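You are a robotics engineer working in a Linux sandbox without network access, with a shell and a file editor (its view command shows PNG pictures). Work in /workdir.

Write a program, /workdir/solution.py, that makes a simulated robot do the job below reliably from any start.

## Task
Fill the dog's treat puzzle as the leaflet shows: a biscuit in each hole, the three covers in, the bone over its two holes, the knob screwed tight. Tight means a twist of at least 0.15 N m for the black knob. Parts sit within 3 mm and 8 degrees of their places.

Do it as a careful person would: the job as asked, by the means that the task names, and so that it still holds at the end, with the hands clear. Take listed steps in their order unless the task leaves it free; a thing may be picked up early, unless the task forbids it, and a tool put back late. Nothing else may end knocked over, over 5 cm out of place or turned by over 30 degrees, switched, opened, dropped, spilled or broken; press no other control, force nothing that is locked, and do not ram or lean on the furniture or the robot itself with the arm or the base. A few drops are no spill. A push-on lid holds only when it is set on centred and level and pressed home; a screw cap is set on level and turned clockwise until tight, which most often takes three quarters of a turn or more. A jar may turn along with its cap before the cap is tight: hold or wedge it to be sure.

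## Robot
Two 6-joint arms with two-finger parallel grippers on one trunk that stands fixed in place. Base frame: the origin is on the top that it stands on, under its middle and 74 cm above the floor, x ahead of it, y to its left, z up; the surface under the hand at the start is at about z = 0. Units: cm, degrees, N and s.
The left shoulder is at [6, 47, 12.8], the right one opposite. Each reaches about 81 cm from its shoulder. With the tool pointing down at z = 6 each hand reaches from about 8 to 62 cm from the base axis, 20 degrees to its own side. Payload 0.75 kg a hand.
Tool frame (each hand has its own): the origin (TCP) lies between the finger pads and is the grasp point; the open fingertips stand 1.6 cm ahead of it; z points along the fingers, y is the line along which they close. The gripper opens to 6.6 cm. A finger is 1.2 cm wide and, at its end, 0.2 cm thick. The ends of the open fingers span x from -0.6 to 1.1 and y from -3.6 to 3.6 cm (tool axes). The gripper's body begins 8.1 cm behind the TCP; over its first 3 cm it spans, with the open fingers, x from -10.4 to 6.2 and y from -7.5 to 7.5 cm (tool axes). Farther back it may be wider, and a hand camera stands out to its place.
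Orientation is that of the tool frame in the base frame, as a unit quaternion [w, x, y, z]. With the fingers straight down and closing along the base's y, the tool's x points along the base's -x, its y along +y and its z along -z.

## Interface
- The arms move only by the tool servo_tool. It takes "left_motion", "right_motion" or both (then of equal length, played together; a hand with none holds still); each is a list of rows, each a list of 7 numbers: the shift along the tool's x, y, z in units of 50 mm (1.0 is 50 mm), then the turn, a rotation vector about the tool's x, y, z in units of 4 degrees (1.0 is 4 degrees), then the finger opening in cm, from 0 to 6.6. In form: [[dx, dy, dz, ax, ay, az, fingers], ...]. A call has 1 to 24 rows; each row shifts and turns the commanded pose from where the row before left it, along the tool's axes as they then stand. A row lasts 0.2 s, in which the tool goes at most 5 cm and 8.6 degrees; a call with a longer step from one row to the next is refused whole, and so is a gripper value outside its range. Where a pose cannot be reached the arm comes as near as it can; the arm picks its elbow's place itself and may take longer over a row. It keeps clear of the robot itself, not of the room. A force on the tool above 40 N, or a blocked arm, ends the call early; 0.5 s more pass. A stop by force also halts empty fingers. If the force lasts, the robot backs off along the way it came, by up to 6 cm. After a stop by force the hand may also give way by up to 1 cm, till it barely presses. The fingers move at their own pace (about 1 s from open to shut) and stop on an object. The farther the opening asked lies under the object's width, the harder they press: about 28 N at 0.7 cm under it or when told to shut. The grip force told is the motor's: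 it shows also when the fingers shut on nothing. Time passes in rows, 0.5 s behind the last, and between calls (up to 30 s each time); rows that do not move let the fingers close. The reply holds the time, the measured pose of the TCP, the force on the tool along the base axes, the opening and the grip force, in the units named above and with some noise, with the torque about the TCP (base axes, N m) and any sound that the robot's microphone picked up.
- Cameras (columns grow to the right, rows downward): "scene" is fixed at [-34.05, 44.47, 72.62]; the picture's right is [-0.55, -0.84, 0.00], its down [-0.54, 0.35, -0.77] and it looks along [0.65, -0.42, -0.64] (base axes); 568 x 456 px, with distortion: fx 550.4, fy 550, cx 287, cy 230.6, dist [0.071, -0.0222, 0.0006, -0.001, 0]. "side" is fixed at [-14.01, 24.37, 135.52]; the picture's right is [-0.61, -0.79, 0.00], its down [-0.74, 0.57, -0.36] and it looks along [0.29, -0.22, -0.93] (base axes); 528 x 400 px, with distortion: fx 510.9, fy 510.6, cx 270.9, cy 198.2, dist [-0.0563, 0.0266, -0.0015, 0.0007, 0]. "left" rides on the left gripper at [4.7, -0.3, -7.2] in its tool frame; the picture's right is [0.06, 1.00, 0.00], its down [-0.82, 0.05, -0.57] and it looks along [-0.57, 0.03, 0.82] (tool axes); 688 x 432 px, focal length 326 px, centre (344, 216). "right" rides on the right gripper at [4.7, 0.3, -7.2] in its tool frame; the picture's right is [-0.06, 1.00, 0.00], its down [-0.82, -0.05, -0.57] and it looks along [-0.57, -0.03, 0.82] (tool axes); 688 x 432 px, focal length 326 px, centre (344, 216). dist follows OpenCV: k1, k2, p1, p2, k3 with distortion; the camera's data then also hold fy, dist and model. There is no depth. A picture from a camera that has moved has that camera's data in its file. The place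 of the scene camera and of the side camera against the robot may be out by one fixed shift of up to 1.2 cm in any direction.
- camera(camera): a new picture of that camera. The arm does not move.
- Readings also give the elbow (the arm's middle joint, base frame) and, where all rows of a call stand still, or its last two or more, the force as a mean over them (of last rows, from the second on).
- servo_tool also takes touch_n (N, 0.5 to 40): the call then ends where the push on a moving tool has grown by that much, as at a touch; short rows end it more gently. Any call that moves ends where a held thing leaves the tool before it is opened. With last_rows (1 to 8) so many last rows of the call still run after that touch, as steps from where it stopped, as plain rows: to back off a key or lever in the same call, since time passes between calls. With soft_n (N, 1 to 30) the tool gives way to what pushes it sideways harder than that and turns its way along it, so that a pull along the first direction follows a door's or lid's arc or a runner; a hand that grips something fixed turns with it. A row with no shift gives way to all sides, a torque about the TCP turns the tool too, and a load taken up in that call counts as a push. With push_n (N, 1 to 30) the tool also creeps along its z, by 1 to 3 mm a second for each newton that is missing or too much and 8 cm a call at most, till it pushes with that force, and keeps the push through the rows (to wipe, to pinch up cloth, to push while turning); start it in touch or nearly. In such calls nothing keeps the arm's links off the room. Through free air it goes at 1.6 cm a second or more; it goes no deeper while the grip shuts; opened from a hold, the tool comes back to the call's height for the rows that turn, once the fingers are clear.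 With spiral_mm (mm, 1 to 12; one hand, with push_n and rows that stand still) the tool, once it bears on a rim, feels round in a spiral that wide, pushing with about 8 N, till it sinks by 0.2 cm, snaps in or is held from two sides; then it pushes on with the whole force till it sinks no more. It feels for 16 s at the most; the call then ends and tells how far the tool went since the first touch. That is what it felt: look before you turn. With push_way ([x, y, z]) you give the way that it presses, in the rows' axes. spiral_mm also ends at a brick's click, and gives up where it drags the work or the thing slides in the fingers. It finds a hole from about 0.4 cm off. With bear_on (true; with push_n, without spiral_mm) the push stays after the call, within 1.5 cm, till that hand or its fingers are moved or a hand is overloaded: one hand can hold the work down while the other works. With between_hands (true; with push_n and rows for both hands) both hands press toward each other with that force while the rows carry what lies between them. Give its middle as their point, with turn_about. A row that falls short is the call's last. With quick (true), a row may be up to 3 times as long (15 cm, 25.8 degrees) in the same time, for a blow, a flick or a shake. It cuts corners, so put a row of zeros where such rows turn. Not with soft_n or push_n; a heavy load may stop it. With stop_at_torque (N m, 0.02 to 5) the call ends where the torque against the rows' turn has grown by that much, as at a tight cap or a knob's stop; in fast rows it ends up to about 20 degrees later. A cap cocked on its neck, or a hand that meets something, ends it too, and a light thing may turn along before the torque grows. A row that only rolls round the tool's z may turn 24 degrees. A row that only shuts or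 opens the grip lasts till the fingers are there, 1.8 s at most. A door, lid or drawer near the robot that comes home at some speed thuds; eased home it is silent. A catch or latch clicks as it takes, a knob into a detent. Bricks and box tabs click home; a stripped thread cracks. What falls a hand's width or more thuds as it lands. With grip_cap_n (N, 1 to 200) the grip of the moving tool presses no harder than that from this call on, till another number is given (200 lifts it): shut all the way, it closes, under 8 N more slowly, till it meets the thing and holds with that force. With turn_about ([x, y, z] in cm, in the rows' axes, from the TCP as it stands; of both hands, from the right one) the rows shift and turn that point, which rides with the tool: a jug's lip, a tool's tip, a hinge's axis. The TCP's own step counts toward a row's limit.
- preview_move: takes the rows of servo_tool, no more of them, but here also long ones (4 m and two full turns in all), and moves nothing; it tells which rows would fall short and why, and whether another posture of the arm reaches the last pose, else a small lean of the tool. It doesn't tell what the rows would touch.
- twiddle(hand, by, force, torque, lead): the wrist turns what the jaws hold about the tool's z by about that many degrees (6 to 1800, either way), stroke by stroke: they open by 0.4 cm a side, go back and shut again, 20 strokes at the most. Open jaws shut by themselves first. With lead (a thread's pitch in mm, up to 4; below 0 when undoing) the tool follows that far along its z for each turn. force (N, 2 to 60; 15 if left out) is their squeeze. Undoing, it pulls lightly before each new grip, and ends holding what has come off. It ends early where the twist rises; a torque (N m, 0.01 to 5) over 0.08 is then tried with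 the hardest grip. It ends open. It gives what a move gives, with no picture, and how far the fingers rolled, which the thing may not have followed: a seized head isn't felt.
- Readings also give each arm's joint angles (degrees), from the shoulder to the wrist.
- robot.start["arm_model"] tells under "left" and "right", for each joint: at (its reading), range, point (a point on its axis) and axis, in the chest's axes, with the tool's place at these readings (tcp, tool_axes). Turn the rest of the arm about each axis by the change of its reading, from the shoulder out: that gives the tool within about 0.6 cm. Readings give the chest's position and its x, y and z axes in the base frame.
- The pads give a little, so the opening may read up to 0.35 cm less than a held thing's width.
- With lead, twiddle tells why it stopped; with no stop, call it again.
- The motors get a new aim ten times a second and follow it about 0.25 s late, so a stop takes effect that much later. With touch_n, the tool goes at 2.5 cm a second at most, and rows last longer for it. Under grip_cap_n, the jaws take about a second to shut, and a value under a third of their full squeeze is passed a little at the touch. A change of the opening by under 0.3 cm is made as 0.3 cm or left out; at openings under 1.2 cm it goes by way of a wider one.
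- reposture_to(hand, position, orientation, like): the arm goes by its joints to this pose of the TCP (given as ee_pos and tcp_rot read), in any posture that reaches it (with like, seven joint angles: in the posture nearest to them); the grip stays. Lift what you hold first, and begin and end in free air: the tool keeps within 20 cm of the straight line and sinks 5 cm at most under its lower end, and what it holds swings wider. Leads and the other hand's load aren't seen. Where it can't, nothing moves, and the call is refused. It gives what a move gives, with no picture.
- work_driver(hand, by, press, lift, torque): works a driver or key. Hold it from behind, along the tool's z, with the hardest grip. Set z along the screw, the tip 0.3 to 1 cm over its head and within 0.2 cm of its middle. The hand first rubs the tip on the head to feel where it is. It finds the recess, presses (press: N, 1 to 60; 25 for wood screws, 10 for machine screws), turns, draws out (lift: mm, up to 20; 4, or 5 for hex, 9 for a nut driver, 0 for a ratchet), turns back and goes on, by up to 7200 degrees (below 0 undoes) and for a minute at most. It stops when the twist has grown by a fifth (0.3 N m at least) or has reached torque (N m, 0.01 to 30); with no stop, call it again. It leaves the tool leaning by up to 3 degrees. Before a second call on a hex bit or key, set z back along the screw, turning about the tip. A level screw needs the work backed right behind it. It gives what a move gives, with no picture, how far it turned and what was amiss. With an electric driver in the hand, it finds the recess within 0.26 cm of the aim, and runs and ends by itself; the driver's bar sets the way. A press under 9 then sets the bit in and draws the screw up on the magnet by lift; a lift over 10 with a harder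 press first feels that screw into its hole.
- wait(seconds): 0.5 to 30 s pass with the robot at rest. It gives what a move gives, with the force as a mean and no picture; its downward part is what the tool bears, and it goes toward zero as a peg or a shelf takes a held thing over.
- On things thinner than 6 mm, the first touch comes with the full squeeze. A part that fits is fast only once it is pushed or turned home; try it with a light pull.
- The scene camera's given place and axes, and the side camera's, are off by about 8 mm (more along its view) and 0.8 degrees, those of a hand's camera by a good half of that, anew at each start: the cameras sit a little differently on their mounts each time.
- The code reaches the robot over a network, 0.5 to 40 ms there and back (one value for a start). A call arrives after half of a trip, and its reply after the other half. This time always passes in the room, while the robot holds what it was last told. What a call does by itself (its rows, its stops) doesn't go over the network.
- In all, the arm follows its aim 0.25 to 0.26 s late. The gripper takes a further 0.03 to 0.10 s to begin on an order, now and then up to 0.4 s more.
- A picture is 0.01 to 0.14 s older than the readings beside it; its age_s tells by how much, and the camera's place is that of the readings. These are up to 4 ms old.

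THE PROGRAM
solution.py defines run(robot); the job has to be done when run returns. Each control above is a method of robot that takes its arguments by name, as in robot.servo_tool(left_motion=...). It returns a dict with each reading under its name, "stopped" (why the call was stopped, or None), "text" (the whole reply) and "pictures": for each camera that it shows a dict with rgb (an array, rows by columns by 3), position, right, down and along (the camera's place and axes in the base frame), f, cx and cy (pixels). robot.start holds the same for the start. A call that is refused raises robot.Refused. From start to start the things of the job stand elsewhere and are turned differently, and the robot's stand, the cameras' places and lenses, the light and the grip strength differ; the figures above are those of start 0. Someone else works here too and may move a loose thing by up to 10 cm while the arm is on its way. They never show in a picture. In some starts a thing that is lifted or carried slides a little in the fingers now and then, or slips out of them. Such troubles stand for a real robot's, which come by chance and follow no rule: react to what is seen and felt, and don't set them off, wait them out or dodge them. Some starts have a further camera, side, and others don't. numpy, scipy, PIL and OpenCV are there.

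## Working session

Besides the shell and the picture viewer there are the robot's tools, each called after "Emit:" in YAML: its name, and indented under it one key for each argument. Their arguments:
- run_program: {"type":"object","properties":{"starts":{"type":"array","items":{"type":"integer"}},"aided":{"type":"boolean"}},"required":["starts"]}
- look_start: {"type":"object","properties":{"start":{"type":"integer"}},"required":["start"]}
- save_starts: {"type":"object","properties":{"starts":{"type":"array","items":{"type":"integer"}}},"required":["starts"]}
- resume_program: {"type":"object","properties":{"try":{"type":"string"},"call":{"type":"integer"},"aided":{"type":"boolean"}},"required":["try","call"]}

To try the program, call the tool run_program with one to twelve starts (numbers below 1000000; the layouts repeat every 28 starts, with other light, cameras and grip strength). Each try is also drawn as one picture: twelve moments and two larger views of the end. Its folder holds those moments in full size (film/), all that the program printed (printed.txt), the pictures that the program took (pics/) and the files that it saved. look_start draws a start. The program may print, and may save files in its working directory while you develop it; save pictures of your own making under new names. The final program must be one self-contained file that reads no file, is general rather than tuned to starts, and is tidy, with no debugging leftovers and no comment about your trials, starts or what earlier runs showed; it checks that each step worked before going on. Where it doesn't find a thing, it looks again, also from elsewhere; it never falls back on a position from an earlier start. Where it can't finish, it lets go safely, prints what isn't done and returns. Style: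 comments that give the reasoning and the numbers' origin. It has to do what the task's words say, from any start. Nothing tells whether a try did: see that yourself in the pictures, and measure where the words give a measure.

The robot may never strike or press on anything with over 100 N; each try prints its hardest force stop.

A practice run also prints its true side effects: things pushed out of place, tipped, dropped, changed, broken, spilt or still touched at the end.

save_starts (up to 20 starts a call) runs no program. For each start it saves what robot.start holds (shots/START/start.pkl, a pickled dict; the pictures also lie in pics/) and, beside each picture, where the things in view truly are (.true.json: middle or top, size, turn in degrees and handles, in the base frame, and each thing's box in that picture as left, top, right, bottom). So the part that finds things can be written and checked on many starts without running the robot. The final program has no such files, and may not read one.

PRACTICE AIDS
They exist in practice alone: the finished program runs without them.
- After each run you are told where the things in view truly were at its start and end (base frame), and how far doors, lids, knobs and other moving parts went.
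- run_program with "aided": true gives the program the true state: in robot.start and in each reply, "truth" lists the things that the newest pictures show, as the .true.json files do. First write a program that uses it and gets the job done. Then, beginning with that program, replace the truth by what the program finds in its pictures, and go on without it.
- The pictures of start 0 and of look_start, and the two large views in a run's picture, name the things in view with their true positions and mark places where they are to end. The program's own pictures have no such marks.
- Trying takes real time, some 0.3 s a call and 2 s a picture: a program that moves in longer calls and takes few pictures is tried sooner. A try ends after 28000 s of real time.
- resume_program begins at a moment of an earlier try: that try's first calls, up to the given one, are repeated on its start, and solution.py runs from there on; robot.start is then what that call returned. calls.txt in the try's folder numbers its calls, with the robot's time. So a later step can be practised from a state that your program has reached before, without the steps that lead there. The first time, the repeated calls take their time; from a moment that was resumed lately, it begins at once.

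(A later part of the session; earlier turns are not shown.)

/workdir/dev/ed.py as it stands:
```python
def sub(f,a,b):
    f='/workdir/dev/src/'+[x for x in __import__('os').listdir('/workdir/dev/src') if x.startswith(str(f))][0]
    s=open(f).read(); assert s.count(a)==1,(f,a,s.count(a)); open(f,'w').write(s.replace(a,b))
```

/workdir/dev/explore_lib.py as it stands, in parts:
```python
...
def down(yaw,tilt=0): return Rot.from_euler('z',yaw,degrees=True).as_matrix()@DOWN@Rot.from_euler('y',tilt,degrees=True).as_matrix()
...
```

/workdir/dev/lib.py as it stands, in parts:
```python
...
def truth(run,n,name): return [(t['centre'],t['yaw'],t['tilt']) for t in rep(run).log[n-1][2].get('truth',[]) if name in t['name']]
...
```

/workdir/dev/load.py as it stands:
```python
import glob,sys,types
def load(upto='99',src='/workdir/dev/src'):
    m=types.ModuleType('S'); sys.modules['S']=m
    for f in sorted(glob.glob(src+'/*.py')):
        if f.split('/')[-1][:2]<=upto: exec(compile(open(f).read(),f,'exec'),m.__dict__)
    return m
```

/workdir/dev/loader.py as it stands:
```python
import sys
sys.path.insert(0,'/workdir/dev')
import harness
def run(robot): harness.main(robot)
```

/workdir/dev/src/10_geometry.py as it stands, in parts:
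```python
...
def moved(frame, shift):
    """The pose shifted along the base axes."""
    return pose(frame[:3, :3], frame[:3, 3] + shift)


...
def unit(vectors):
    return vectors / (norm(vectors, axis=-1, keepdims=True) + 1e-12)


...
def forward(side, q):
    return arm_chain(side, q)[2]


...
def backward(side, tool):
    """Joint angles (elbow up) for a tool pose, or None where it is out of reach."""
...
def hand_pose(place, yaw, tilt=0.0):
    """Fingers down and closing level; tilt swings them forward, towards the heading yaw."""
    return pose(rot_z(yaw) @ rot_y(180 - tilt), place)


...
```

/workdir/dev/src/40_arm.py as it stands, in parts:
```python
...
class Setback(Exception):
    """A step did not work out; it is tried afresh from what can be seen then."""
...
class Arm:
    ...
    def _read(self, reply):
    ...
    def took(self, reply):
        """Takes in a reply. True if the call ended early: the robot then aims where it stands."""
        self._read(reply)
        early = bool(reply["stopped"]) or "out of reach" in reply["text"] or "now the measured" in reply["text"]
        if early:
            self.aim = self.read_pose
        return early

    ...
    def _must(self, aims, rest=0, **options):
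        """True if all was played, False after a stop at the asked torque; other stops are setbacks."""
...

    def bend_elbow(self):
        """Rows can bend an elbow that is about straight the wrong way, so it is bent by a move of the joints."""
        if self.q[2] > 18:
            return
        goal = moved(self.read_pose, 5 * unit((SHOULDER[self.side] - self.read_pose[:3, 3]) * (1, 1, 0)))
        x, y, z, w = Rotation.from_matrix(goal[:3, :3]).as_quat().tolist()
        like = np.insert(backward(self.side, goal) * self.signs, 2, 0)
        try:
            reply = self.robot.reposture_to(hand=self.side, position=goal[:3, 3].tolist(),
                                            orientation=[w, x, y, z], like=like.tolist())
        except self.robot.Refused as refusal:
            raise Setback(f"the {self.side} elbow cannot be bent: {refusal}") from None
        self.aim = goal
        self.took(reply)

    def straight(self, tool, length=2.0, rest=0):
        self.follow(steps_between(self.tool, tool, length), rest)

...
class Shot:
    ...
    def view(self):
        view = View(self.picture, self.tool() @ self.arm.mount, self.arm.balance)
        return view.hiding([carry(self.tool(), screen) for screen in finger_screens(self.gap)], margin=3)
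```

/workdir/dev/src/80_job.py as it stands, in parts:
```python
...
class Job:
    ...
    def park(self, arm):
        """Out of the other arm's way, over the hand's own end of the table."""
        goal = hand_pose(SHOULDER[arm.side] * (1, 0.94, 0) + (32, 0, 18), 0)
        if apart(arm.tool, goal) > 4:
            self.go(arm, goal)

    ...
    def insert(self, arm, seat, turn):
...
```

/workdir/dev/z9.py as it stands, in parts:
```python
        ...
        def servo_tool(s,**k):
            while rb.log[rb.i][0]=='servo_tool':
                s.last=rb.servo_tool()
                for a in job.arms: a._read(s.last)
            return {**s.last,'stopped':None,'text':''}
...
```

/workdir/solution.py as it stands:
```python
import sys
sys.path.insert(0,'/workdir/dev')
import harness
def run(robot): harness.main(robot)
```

```bash
cd /workdir/dev; grep -n -E '^#2(3[5-9]|4[0-9]|5[0-3]) ' ../runs/034_start13/out.txt | cut -c1-220; cat lib.py; python lib.py 034.13:248,251; cat exp.py | head -40; cat loader_exp.py
```

```text
214:#236     settle [34.45  0.43  4.24] 0.10 0.20 [ 0.21 -0.03  3.59] -> True 1 calls miss [ 0.02 -0.1   0.16]
215:#237     measure_hold _ -> True hold [ 0.24 -0.04  3.57] axis [  0.81   0.25 -57.29] at [34.44 0.51 4.10|62.4 0.1] [([34.0, 0.6, 5.8], -167.0, 1)]
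216:#237     track_board _ -> True [25.70 -4.28 3.57|-177.3 0.2]
217:#238     settle [34.69  0.35  4.3 ] 0.10 0.20 [ 0.24 -0.04  3.57] -> True 1 calls miss [-0.07 -0.02  0.02]
218:#239     measure_hold _ -> True hold [ 0.25 -0.02  3.56] axis [  0.68   0.11 -57.3 ] at [34.74 0.36 4.29|62.2 0.9] [([34.4, 0.5, 5.9], -167.0, 1)]
219:#239     track_board _ -> True [25.74 -4.27 3.58|-177.1 0.2]
220:#240     settle [34.72  0.39  3.8 ] 0.06 0.12 [ 0.25 -0.02  3.56] -> True 1 calls miss [-0.04  0.04  0.04]
221:#244     lower R [ 0.25 -0.02  3.56] [34.72  0.39  2.75] -> True 4 calls miss [ 0.14  0.13 -0.25] F [5.  7.9 9.4]
222:#244    insert R round cover _ -> True 
223:#245    fingers 3.10 -> None gap 3.07
224:#248     track_board _ -> True [25.62 -4.30 3.66|-177.2 0.2]
225:#248     seat_miss _ round cover -> fit[-0.03 -0.09 0.39|0.0 6.0] s0.71 n78 
226:#248    check_seat _ round cover -> False 
227:#248 SETBACK in put_in: the round cover does not sit right
229:#248 t412 find_lost 
230:#248 t412  search round cover [34.58  0.26  3.  ]
231:#251     track_board _ -> True [25.51 -4.02 3.44|-177.2 0.1]
232:#251 t420   examine round cover [33.96  1.59  4.3 ] 0
233:#253      track_board _ -> True [25.46 -4.09 3.47|-177.1 0.1]
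234:#253      seat_miss _ round cover -> fit[-0.07 0.17 0.04|-0.0 5.4] s0.55 n62 
235:#253      locate_fallen round cover [34.08  1.25  4.3 ] -> [34.30 0.82 3.79|0.7 5.7] cpu 0.6
236:#253    new round cover [34.30 0.82 3.79|0.7 5.7]
237:#253   plan_fetch round cover -> (round cover[34.30 0.82 3.79|0.7 5.7] move(0.2 right tilt 0 turn 180)[34.44 0.56 2.68|-177.1 0.1] True) cpu 0.1
238:#253 t422 take R round cover[34.30 0.82 3.79|0.7 5.7] [0.15 0.26 3.49|0.0 180.0]
import harness,sys,glob,numpy as np,cv2,functools
from load import load
S=load(); import dbg; from mont import mont
short=lambda x:harness.short(S,x)
@functools.lru_cache(1)
def rep(run): return harness.Replay(glob.glob('/workdir/runs/%s_start%s'%tuple(run.split('.')))[0])
def at(run,n):
    """run like '017.6' -> job after picture n, shot"""
    rb=rep(run); job=harness.restore(S,rb,rb.d+'/st/%d.pkl'%n); rb.i=n-1
    a=job.arms[rb.log[n-1][1]['camera']=='right']; return job,a.look()
def truth(run,n,name): return [(t['centre'],t['yaw'],t['tilt']) for t in rep(run).log[n-1][2].get('truth',[]) if name in t['name']]
def pics(run): return sorted(int(f.split('/')[-1][:-4]) for f in glob.glob(rep(run).d+'/st/*.pkl'))
def over(run,n,plain=False):
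    job,sh=at(run,n); v=sh.view(); sc=job.scene; items=[]
    if sc.board is not None and not plain:
        items=[(S.BOARD,sc.board)]+[(t.kind.shape,t.pose) for t in sc.loose+sc.seated()]
        if job.held is not None: items.append((job.held.kind.shape,sh.tool()@job.hold))
    v.free[:]=1
    return dbg.draw(v,items),'%s #%d'%(run,n)
if __name__=='__main__':
    ims=[over(a.split(':')[0],int(n)) for a in sys.argv[1:] for n in a.split(':')[1].split(',')]
    mont(ims,'/workdir/view/m1.png',2,1 if len(ims)<5 else .85)
"""experiment: resume 027_start103 with the leaning biscuit; fresh calibration, then press it flat"""
import sys,harness,traceback
import numpy as np
def run(robot):
    sys.stdout=open('out.txt','w',buffering=1)
    from load import load
    S=load(); st=dict(robot.start); st['pictures']={k:robot.camera(camera=k)['pictures'][k] for k in ('left','right')}
    rec=harness.Rec(robot); rec.start=st; harness.trace(S,rec); job=S.Job(rec); harness.looks(S,rec,job)
    arm=job.arms[0]; keep=arm.read_pose.copy()
    try:
        job.scene.doubt=0; arm.straight(S.moved(arm.tool,8*S.UP)); job.scene.doubt=4
        job.calibrate(); seat=job.scene.seats[4]
        job.travel(arm,S.forward('left',S.backward('left',keep)+arm.offsets),rest=2)
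        print([(t['centre'],t['tilt']) for t in rec.truth if 'bisc' in t['name']])
        v=job.flatten(arm,arm.look().view(),seat); job.check_seat(v,seat)
        print([(t['centre'],t['tilt']) for t in rec.truth if 'bisc' in t['name']])
    except Exception: traceback.print_exc(file=sys.stdout)
    rec.flush(); rec.save()
import sys
sys.path.insert(0,'/workdir/dev')
from exp import run
```

View /workdir/view/m1.png

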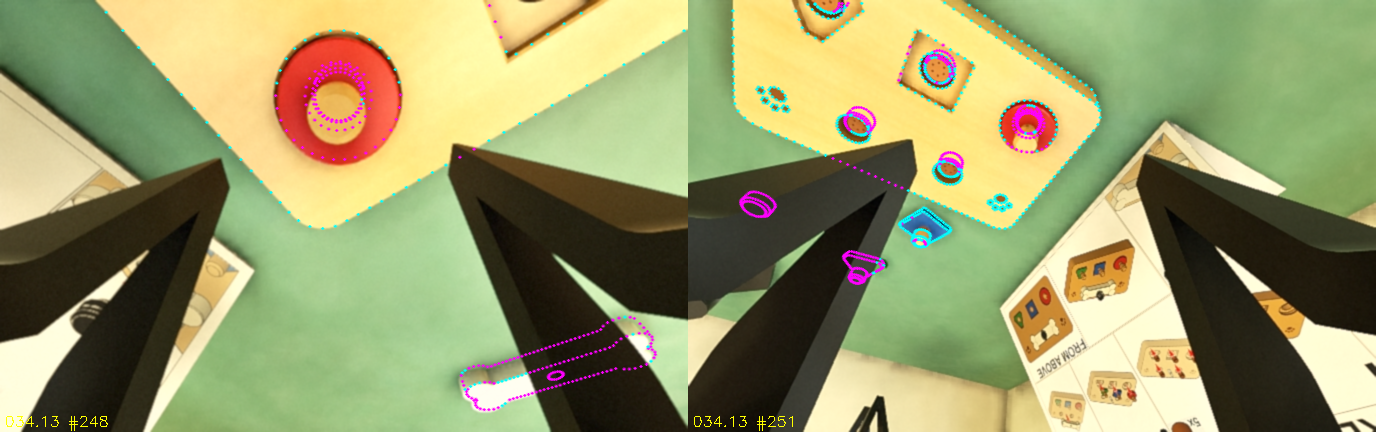

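```bash
cd /workdir/dev; python - <<'E'
import lib
for n in (239,248,251,253): print(n,lib.truth('034.13',n,'round cover'),lib.truth('034.13',n,'board'))
E
cat > exp.py <<'E'
"""experiment: bend an exactly straight elbow"""
import sys,harness,traceback
import numpy as np
def run(robot):
    from load import load
    S=load(); arm=S.Arm(robot,'left')
    V=int(open('/workdir/dev/variant').read())
    goal=S.hand_pose(S.SHOULDER['left']*(1,.94,0)+(32,0,18),0)
    if V==0:
        q=arm.q+(0,-30,50,0,-20,0); goal=S.forward('left',q)
    elif V==1:
        goal=S.moved(arm.read_pose,12*S.unit((S.SHOULDER['left']-arm.read_pose[:3,3])*(1,1,0)))
    x,y,z,w=S.Rotation.from_matrix(goal[:3,:3]).as_quat().tolist()
    like=np.insert(S.backward('left',goal)*arm.signs,2,0)
    r=robot.reposture_to(hand='left',position=goal[:3,3].tolist(),orientation=[w,x,y,z],like=like.tolist())
    print(V,like.round(1),r['time_s'],r['left_joint angles'],r['left_force'],r['stopped'])
E
echo 1 > variant; cp loader_exp.py ../solution.py
```

```text
239 [([34.4, 0.5, 5.9], -167.0, 1)] [([25.3, -4.1, 3.2], -177.0, 0)]
248 [([34.2, 0.5, 4.7], -170.0, 7)] [([25.3, -4.1, 3.2], -177.0, 0)]
251 [([34.2, 0.5, 4.7], -170.0, 7)] [([25.3, -4.1, 3.2], -177.0, 0)]
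253 [([34.2, 0.5, 4.7], -170.0, 7)] [([25.3, -4.1, 3.2], -177.0, 0)]
```

Emit:
run_program:
  starts: [95]
  aided: true

```text
start 95: the program ran to its end; ended at 2 s after 1 calls; force stops 0; side effects: none; picture: runs/035_start95/film.png
truly, at the start (base frame, cm): treat puzzle board middle [28.2, -7.4, 3.2], turned -92.0 degrees; round dog biscuit middle [48.3, 1.3, 0.8], turned 29.0 degrees; round dog biscuit middle [19.0, 11.5, 0.8], turned 13.0 degrees; round dog biscuit middle [40.2, 16.8, 0.8], turned 67.0 degrees; round dog biscuit middle [16.8, 33.9, 0.8], turned 170.0 degrees; round dog biscuit middle [35.1, 16.7, 0.8], turned -129.0 degrees; round cover middle [44.9, -22.7, 1.7], turned -147.0 degrees; square cover middle [7.2, -15.8, 1.7], turned 133.0 degrees; triangle cover middle [25.8, -44.7, 1.7], turned 65.0 degrees; wooden bone middle [36.8, 29.2, 0.8], turned 10.0 degrees; black knob middle [33.3, -31.3, 1.1], turned 11.0 degrees; leaflet middle [62.4, -8.3, 13.3], turned -89.0 degrees
truly, at the end (base frame, cm): treat puzzle board middle [28.2, -7.4, 3.2], turned -92.0 degrees; round dog biscuit middle [48.3, 1.3, 0.8], turned 29.0 degrees; round dog biscuit middle [19.0, 11.5, 0.8], turned 13.0 degrees; round dog biscuit middle [40.2, 16.8, 0.8], turned 67.0 degrees; round dog biscuit middle [16.8, 33.9, 0.8], turned 170.0 degrees; round dog biscuit middle [35.1, 16.7, 0.8], turned -129.0 degrees; round cover middle [44.9, -22.7, 1.7], turned -147.0 degrees; square cover middle [7.2, -15.8, 1.7], turned 133.0 degrees; triangle cover middle [25.8, -44.7, 1.7], turned 65.0 degrees; wooden bone middle [36.8, 29.2, 0.8], turned 10.0 degrees; black knob middle [33.3, -31.3, 1.1], turned 11.0 degrees; leaflet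 middle [62.4, -8.3, 13.3], turned -89.0 degrees
1 [56.5 10.6  0.  78.8 -0.  92.1 56.2] 2.3 [56.5, 53.5, 0.0, 3.7, -0.1, 126.3, 56.1] [16.6, -25.5, 17.9] None
```

```bash
cd /workdir/dev; python - <<'E'
from ed import sub
sub(40,'''        """Rows can bend an elbow that is about straight the wrong way, so it is bent by a move of the joints."""
        if self.q[2] > 18:
            return
        goal = moved(self.read_pose, 5 * unit((SHOULDER[self.side] - self.read_pose[:3, 3]) * (1, 1, 0)))
        x, y, z, w = Rotation.from_matrix(goal[:3, :3]).as_quat().tolist()
        like = np.insert(backward(self.side, goal) * self.signs, 2, 0)
        try:
            reply = self.robot.reposture_to(hand=self.side, position=goal[:3, 3].tolist(),
                                            orientation=[w, x, y, z], like=like.tolist())
        except self.robot.Refused as refusal:
            raise Setback(f"the {self.side} elbow cannot be bent: {refusal}") from None
        self.aim = goal
        self.took(reply)
''','''        """An elbow that is about straight can give the wrong way, so it is bent by moves of the joints."""
        for _ in range(3):
            if self.q[2] > 18:
                return
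            goal = moved(self.read_pose, 5 * unit((SHOULDER[self.side] - self.read_pose[:3, 3]) * (1, 1, 0)))
            x, y, z, w = Rotation.from_matrix(goal[:3, :3]).as_quat().tolist()
            like = np.insert(backward(self.side, goal) * self.signs, 2, 0)
            try:
                reply = self.robot.reposture_to(hand=self.side, position=goal[:3, 3].tolist(),
                                                orientation=[w, x, y, z], like=like.tolist())
            except self.robot.Refused as refusal:
                raise Setback(f"the {self.side} elbow cannot be bent: {refusal}") from None
            self.aim = goal
            self.took(reply)
        if self.q[2] <= 18:
            raise Setback(f"the {self.side} elbow does not bend")
''')
sub(80,'''        """A dropped biscuit can stay leaning on the wall of its hole; the shut fingertips then press its
        high side down. Returns the last view of it. The dots tell the lean to within 6 degrees."""''','''        """A dropped biscuit can stay wedged aslant in its hole. The shut fingertips then press its high
        side down, stirring to free it. Returns the last view. The dots tell the lean to within 6 degrees."""''')
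E
cat > exp.py <<'E'
"""experiment: bend an exactly straight elbow"""
import sys,harness,traceback
import numpy as np
def run(robot):
    from load import load
    S=load(); rec=harness.Rec(robot); job=S.Job(rec); arm=job.arms[0]
    job.park(arm)
    for n,kw,r in rec.log: print(n,r['time_s'],r['left_joint angles'],r['left_ee_pos'],r['left_force'],r['stopped'])
E
```

```text
(no output)
```

Emit:
run_program:
  starts: [95]
  aided: true

```text
start 95: the program crashed; ended at 3 s after 3 calls; force stops 0; side effects: none; picture: runs/036_start95/film.png
truly, at the start (base frame, cm): treat puzzle board middle [28.2, -7.4, 3.2], turned -92.0 degrees; round dog biscuit middle [48.3, 1.3, 0.8], turned 29.0 degrees; round dog biscuit middle [19.0, 11.5, 0.8], turned 13.0 degrees; round dog biscuit middle [40.2, 16.8, 0.8], turned 67.0 degrees; round dog biscuit middle [16.8, 33.9, 0.8], turned 170.0 degrees; round dog biscuit middle [35.1, 16.7, 0.8], turned -129.0 degrees; round cover middle [44.9, -22.7, 1.7], turned -147.0 degrees; square cover middle [7.2, -15.8, 1.7], turned 133.0 degrees; triangle cover middle [25.8, -44.7, 1.7], turned 65.0 degrees; wooden bone middle [36.8, 29.2, 0.8], turned 10.0 degrees; black knob middle [33.3, -31.3, 1.1], turned 11.0 degrees; leaflet middle [62.4, -8.3, 13.3], turned -89.0 degrees
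truly, at the end (base frame, cm): treat puzzle board middle [28.2, -7.4, 3.2], turned -92.0 degrees; round dog biscuit middle [48.3, 1.3, 0.8], turned 29.0 degrees; round dog biscuit middle [19.0, 11.5, 0.8], turned 13.0 degrees; round dog biscuit middle [40.2, 16.8, 0.8], turned 67.0 degrees; round dog biscuit middle [16.8, 33.9, 0.8], turned 170.0 degrees; round dog biscuit middle [35.1, 16.7, 0.8], turned -129.0 degrees; round cover middle [44.9, -22.7, 1.7], turned -147.0 degrees; square cover middle [7.2, -15.8, 1.7], turned 133.0 degrees; triangle cover middle [25.8, -44.7, 1.7], turned 65.0 degrees; wooden bone middle [36.8, 29.2, 0.8], turned 10.0 degrees; black knob middle [33.3, -31.3, 1.1], turned 11.0 degrees; leaflet middle [62.4, -8.3, 13.3], turned -89.0 degrees
Traceback (most recent call last):
  File "/workdir/dev/exp.py", line 7, in run
    job.park(arm)
    ~~~~~~~~^^^^^
  File "/workdir/dev/src/80_job.py", line 44, in park
    self.go(arm, goal)
    ~~~~~~~^^^^^^^^^^^
  File "/workdir/dev/src/80_job.py", line 33, in go
    arm.bend_elbow()
    ~~~~~~~~~~~~~~^^
  File "/workdir/dev/src/40_arm.py", line 156, in bend_elbow
    raise Setback(f"the {self.side} elbow does not bend")
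S.Setback: the left elbow does not bend
```

```bash
cd /workdir/dev; cat > exp.py <<'E'
"""experiment: bend an exactly straight elbow"""
import sys,harness,traceback
import numpy as np
def run(robot):
    from load import load
    S=load(); arm=S.Arm(robot,'left')
    def show(n,r):
        arm._read(r); print(n,r['time_s'],r['left_joint angles'],r['left_ee_pos'],r['stopped'],[l for l in r['text'].split('\n') if not l.startswith(harness.STD)])
    def rep(goal):
        x,y,z,w=S.Rotation.from_matrix(goal[:3,:3]).as_quat().tolist()
        like=np.insert(S.backward('left',goal)*arm.signs,2,0)
        try: show('rep',robot.reposture_to(hand='left',position=goal[:3,3].tolist(),orientation=[w,x,y,z],like=like.tolist()))
        except robot.Refused as e: print('refused',e)
    inward=lambda d:S.moved(arm.read_pose,d*S.unit((S.SHOULDER['left']-arm.read_pose[:3,3])*(1,1,0)))
    print(robot.preview_move(left_motion=[[.5,.8,0,0,0,0,6.6]])['text'][:600])
    rep(inward(5))
    rep(inward(5))
    show('still',robot.servo_tool(left_motion=[[0,0,0,0,0,0,6.6]]*2))
    rep(inward(5))
    show('row',robot.servo_tool(left_motion=[[.05,.08,0,0,0,0,6.6]]))
    rep(inward(5))
    show('row',robot.servo_tool(left_motion=[[0,0,-.2,0,0,0,6.6]]*2))
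    rep(inward(5))
E
```

```text
(no output)
```

Emit:
run_program:
  starts: [95]
  aided: true

```text
start 95: the program ran to its end; ended at 8 s after 9 calls; force stops 0; side effects: none; picture: runs/037_start95/film.png
truly, at the start (base frame, cm): treat puzzle board middle [28.2, -7.4, 3.2], turned -92.0 degrees; round dog biscuit middle [48.3, 1.3, 0.8], turned 29.0 degrees; round dog biscuit middle [19.0, 11.5, 0.8], turned 13.0 degrees; round dog biscuit middle [40.2, 16.8, 0.8], turned 67.0 degrees; round dog biscuit middle [16.8, 33.9, 0.8], turned 170.0 degrees; round dog biscuit middle [35.1, 16.7, 0.8], turned -129.0 degrees; round cover middle [44.9, -22.7, 1.7], turned -147.0 degrees; square cover middle [7.2, -15.8, 1.7], turned 133.0 degrees; triangle cover middle [25.8, -44.7, 1.7], turned 65.0 degrees; wooden bone middle [36.8, 29.2, 0.8], turned 10.0 degrees; black knob middle [33.3, -31.3, 1.1], turned 11.0 degrees; leaflet middle [62.4, -8.3, 13.3], turned -89.0 degrees
truly, at the end (base frame, cm): treat puzzle board middle [28.2, -7.4, 3.2], turned -92.0 degrees; round dog biscuit middle [48.3, 1.3, 0.8], turned 29.0 degrees; round dog biscuit middle [19.0, 11.5, 0.8], turned 13.0 degrees; round dog biscuit middle [40.2, 16.8, 0.8], turned 67.0 degrees; round dog biscuit middle [16.8, 33.9, 0.8], turned 170.0 degrees; round dog biscuit middle [35.1, 16.7, 0.8], turned -129.0 degrees; round cover middle [44.9, -22.7, 1.7], turned -147.0 degrees; square cover middle [7.2, -15.8, 1.7], turned 133.0 degrees; triangle cover middle [25.8, -44.7, 1.7], turned 65.0 degrees; wooden bone middle [36.8, 29.2, 0.8], turned 10.0 degrees; black knob middle [33.3, -31.3, 1.1], turned 11.0 degrees; leaflet middle [62.4, -8.3, 13.3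], turned -89.0 degrees
every row is in reach
rep 1.8 [56.5, 54.4, 0.0, 3.7, 0.0, 126.2, 56.1] [34.58, 3.81, 21.38] None []
rep 2.6 [56.5, 55.2, 0.0, 3.8, 0.0, 126.2, 56.1] [34.67, 3.68, 20.59] None []
still 3.5 [56.5, 55.2, 0.0, 3.8, 0.0, 126.2, 56.1] [34.68, 3.68, 20.58] None []
rep 4.3 [56.5, 56.3, 0.0, 3.8, 0.0, 126.2, 56.1] [34.75, 3.57, 19.62] None []
row 5.0 [56.5, 56.3, 0.0, 3.8, 0.0, 126.2, 56.1] [34.75, 3.57, 19.61] None []
rep 5.8 [56.5, 57.4, 0.0, 3.8, 0.0, 126.2, 56.1] [34.83, 3.51, 18.6] None []
row 6.7 [56.5, 57.4, 0.0, 3.8, 0.0, 126.2, 56.1] [34.83, 3.5, 18.58] None []
rep 7.5 [56.5, 58.7, 0.0, 3.9, 0.0, 126.2, 56.1] [34.9, 3.38, 17.42] None []
```

```bash
cd /workdir/dev; python - <<'E'
import re
from ed import sub
s=open('src/40_arm.py').read()
a=s.index('    def bend_elbow'); b=s.index('    def straight(')
s=s[:a]+'''    def bend_elbow(self):
        """An elbow that is about straight could give either way as the hand draws in.
        Swinging the fingers inwards about the wrist decides it for the right way."""
        if self.q[2] < 18:
            self._must([forward(self.side, self.q + bend * np.array([0, -0.5, 1, 0, 0, 0])) for bend in range(6, 31, 6)])

'''+s[b:]
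open('src/40_arm.py','w').write(s)
E
grep -n signs src/*.py
cat > exp.py <<'E'
"""experiment: bend an exactly straight elbow"""
import sys,harness,traceback
import numpy as np
def run(robot):
    from load import load
    S=load(); rec=harness.Rec(robot); job=S.Job(rec); arm=job.arms[0]
    job.park(arm)
    for n,kw,r in rec.log: print(n,r['time_s'],r['left_joint angles'],r['left_ee_pos'],r['left_force'],r['stopped'])
E
python - <<'E'
import pickle,glob
L=[]
for f in glob.glob('/workdir/shots/*/start.pkl'):
    s=pickle.load(open(f,'rb')); L.append((min(s['left_joint angles'][3],s['right_joint angles'][3]),f.split('/')[-2],s['left_joint angles'],s['right_joint angles']))
for l in sorted(L)[:8]: print(l)
E
```

```text
src/40_arm.py:40:        self.signs = np.array([-1, 1, 1, -1, 1, -1]) if side == "left" else np.ones(6)  # of the joints' readings
src/40_arm.py:55:        q = np.delete(reply[self.side + "_joint angles"], 2) * self.signs
(11.2, '95', [56.5, 50.5, 0.0, 11.2, 0.0, 119.8, 56.1], [37.8, -3.6, 0.0, 82.2, 0.0, 102.5, 37.5])
(16.6, '13', [56.3, 47.2, 0.0, 16.6, 0.1, 117.4, 55.8], [36.0, -11.5, 0.0, 84.5, 0.0, 108.1, 35.9])
(20.2, '31', [56.3, 45.6, 0.0, 20.2, 0.1, 115.7, 55.9], [49.5, 2.6, 0.0, 75.0, 0.0, 103.6, 49.2])
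(28.9, '217', [56.0, 40.9, 0.0, 28.9, 0.0, 111.7, 55.5], [38.3, -2.5, 0.0, 89.2, 0.0, 94.3, 38.0])
(29.1, '237', [63.9, 40.7, 0.0, 29.1, 0.1, 111.5, 63.3], [37.6, -4.3, 0.0, 84.4, 0.0, 101.0, 37.5])
(31.1, '255', [62.6, 35.6, 0.0, 31.1, 0.1, 114.6, 62.2], [48.9, -3.2, 0.0, 73.4, 0.0, 111.0, 48.7])
(32.6, '235', [55.8, 38.9, 0.0, 32.6, 0.0, 109.9, 55.4], [49.0, -2.2, 0.0, 74.5, 0.0, 108.8, 48.7])
(34.2, '229', [55.6, 38.1, 0.0, 34.2, 0.1, 109.1, 55.2], [49.1, 1.1, 0.0, 72.7, 0.2, 107.2, 48.9])
```

Emit:
run_program:
  starts: [95]
  aided: true

```text
start 95: the program ran to its end; ended at 6 s after 2 calls; force stops 0; side effects: none; picture: runs/038_start95/film.png
truly, at the start (base frame, cm): treat puzzle board middle [28.2, -7.4, 3.2], turned -92.0 degrees; round dog biscuit middle [48.3, 1.3, 0.8], turned 29.0 degrees; round dog biscuit middle [19.0, 11.5, 0.8], turned 13.0 degrees; round dog biscuit middle [40.2, 16.8, 0.8], turned 67.0 degrees; round dog biscuit middle [16.8, 33.9, 0.8], turned 170.0 degrees; round dog biscuit middle [35.1, 16.7, 0.8], turned -129.0 degrees; round cover middle [44.9, -22.7, 1.7], turned -147.0 degrees; square cover middle [7.2, -15.8, 1.7], turned 133.0 degrees; triangle cover middle [25.8, -44.7, 1.7], turned 65.0 degrees; wooden bone middle [36.8, 29.2, 0.8], turned 10.0 degrees; black knob middle [33.3, -31.3, 1.1], turned 11.0 degrees; leaflet middle [62.4, -8.3, 13.3], turned -89.0 degrees
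truly, at the end (base frame, cm): treat puzzle board middle [28.2, -7.4, 3.2], turned -92.0 degrees; round dog biscuit middle [48.3, 1.3, 0.8], turned 29.0 degrees; round dog biscuit middle [19.0, 11.5, 0.8], turned 13.0 degrees; round dog biscuit middle [40.2, 16.8, 0.8], turned 67.0 degrees; round dog biscuit middle [16.8, 33.9, 0.8], turned 170.0 degrees; round dog biscuit middle [35.1, 16.7, 0.8], turned -129.0 degrees; round cover middle [44.9, -22.7, 1.7], turned -147.0 degrees; square cover middle [7.2, -15.8, 1.7], turned 133.0 degrees; triangle cover middle [25.8, -44.7, 1.7], turned 65.0 degrees; wooden bone middle [36.8, 29.2, 0.8], turned 10.0 degrees; black knob middle [33.3, -31.3, 1.1], turned 11.0 degrees; leaflet middle [62.4, -8.3, 13.3], turned -89.0 degrees
servo_tool 1.8 [56.5, 36.1, 0.0, 41.4, 0.2, 119.2, 56.3] [31.35, 8.59, 20.91] [9.4, -15.0, 4.4] None
servo_tool 5.5 [4.4, -6.7, 0.0, 106.7, 1.0, 79.8, 4.1] [37.89, 44.17, 18.09] [8.6, -1.2, 1.8] None
```

```bash
cd /workdir/dev; python - <<'E'
from ed import sub
sub(80,'''        arm.bend_elbow()
        load =''','''        load =''')
sub(80,'''        for arm in self.arms:
            self.park(arm)
        for arm in self.arms[::1''','''        for arm in self.arms:
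            arm.bend_elbow()
            self.park(arm)
        for arm in self.arms[::1''')
E
cp loader.py ../solution.py
```

```text
(no output)
```

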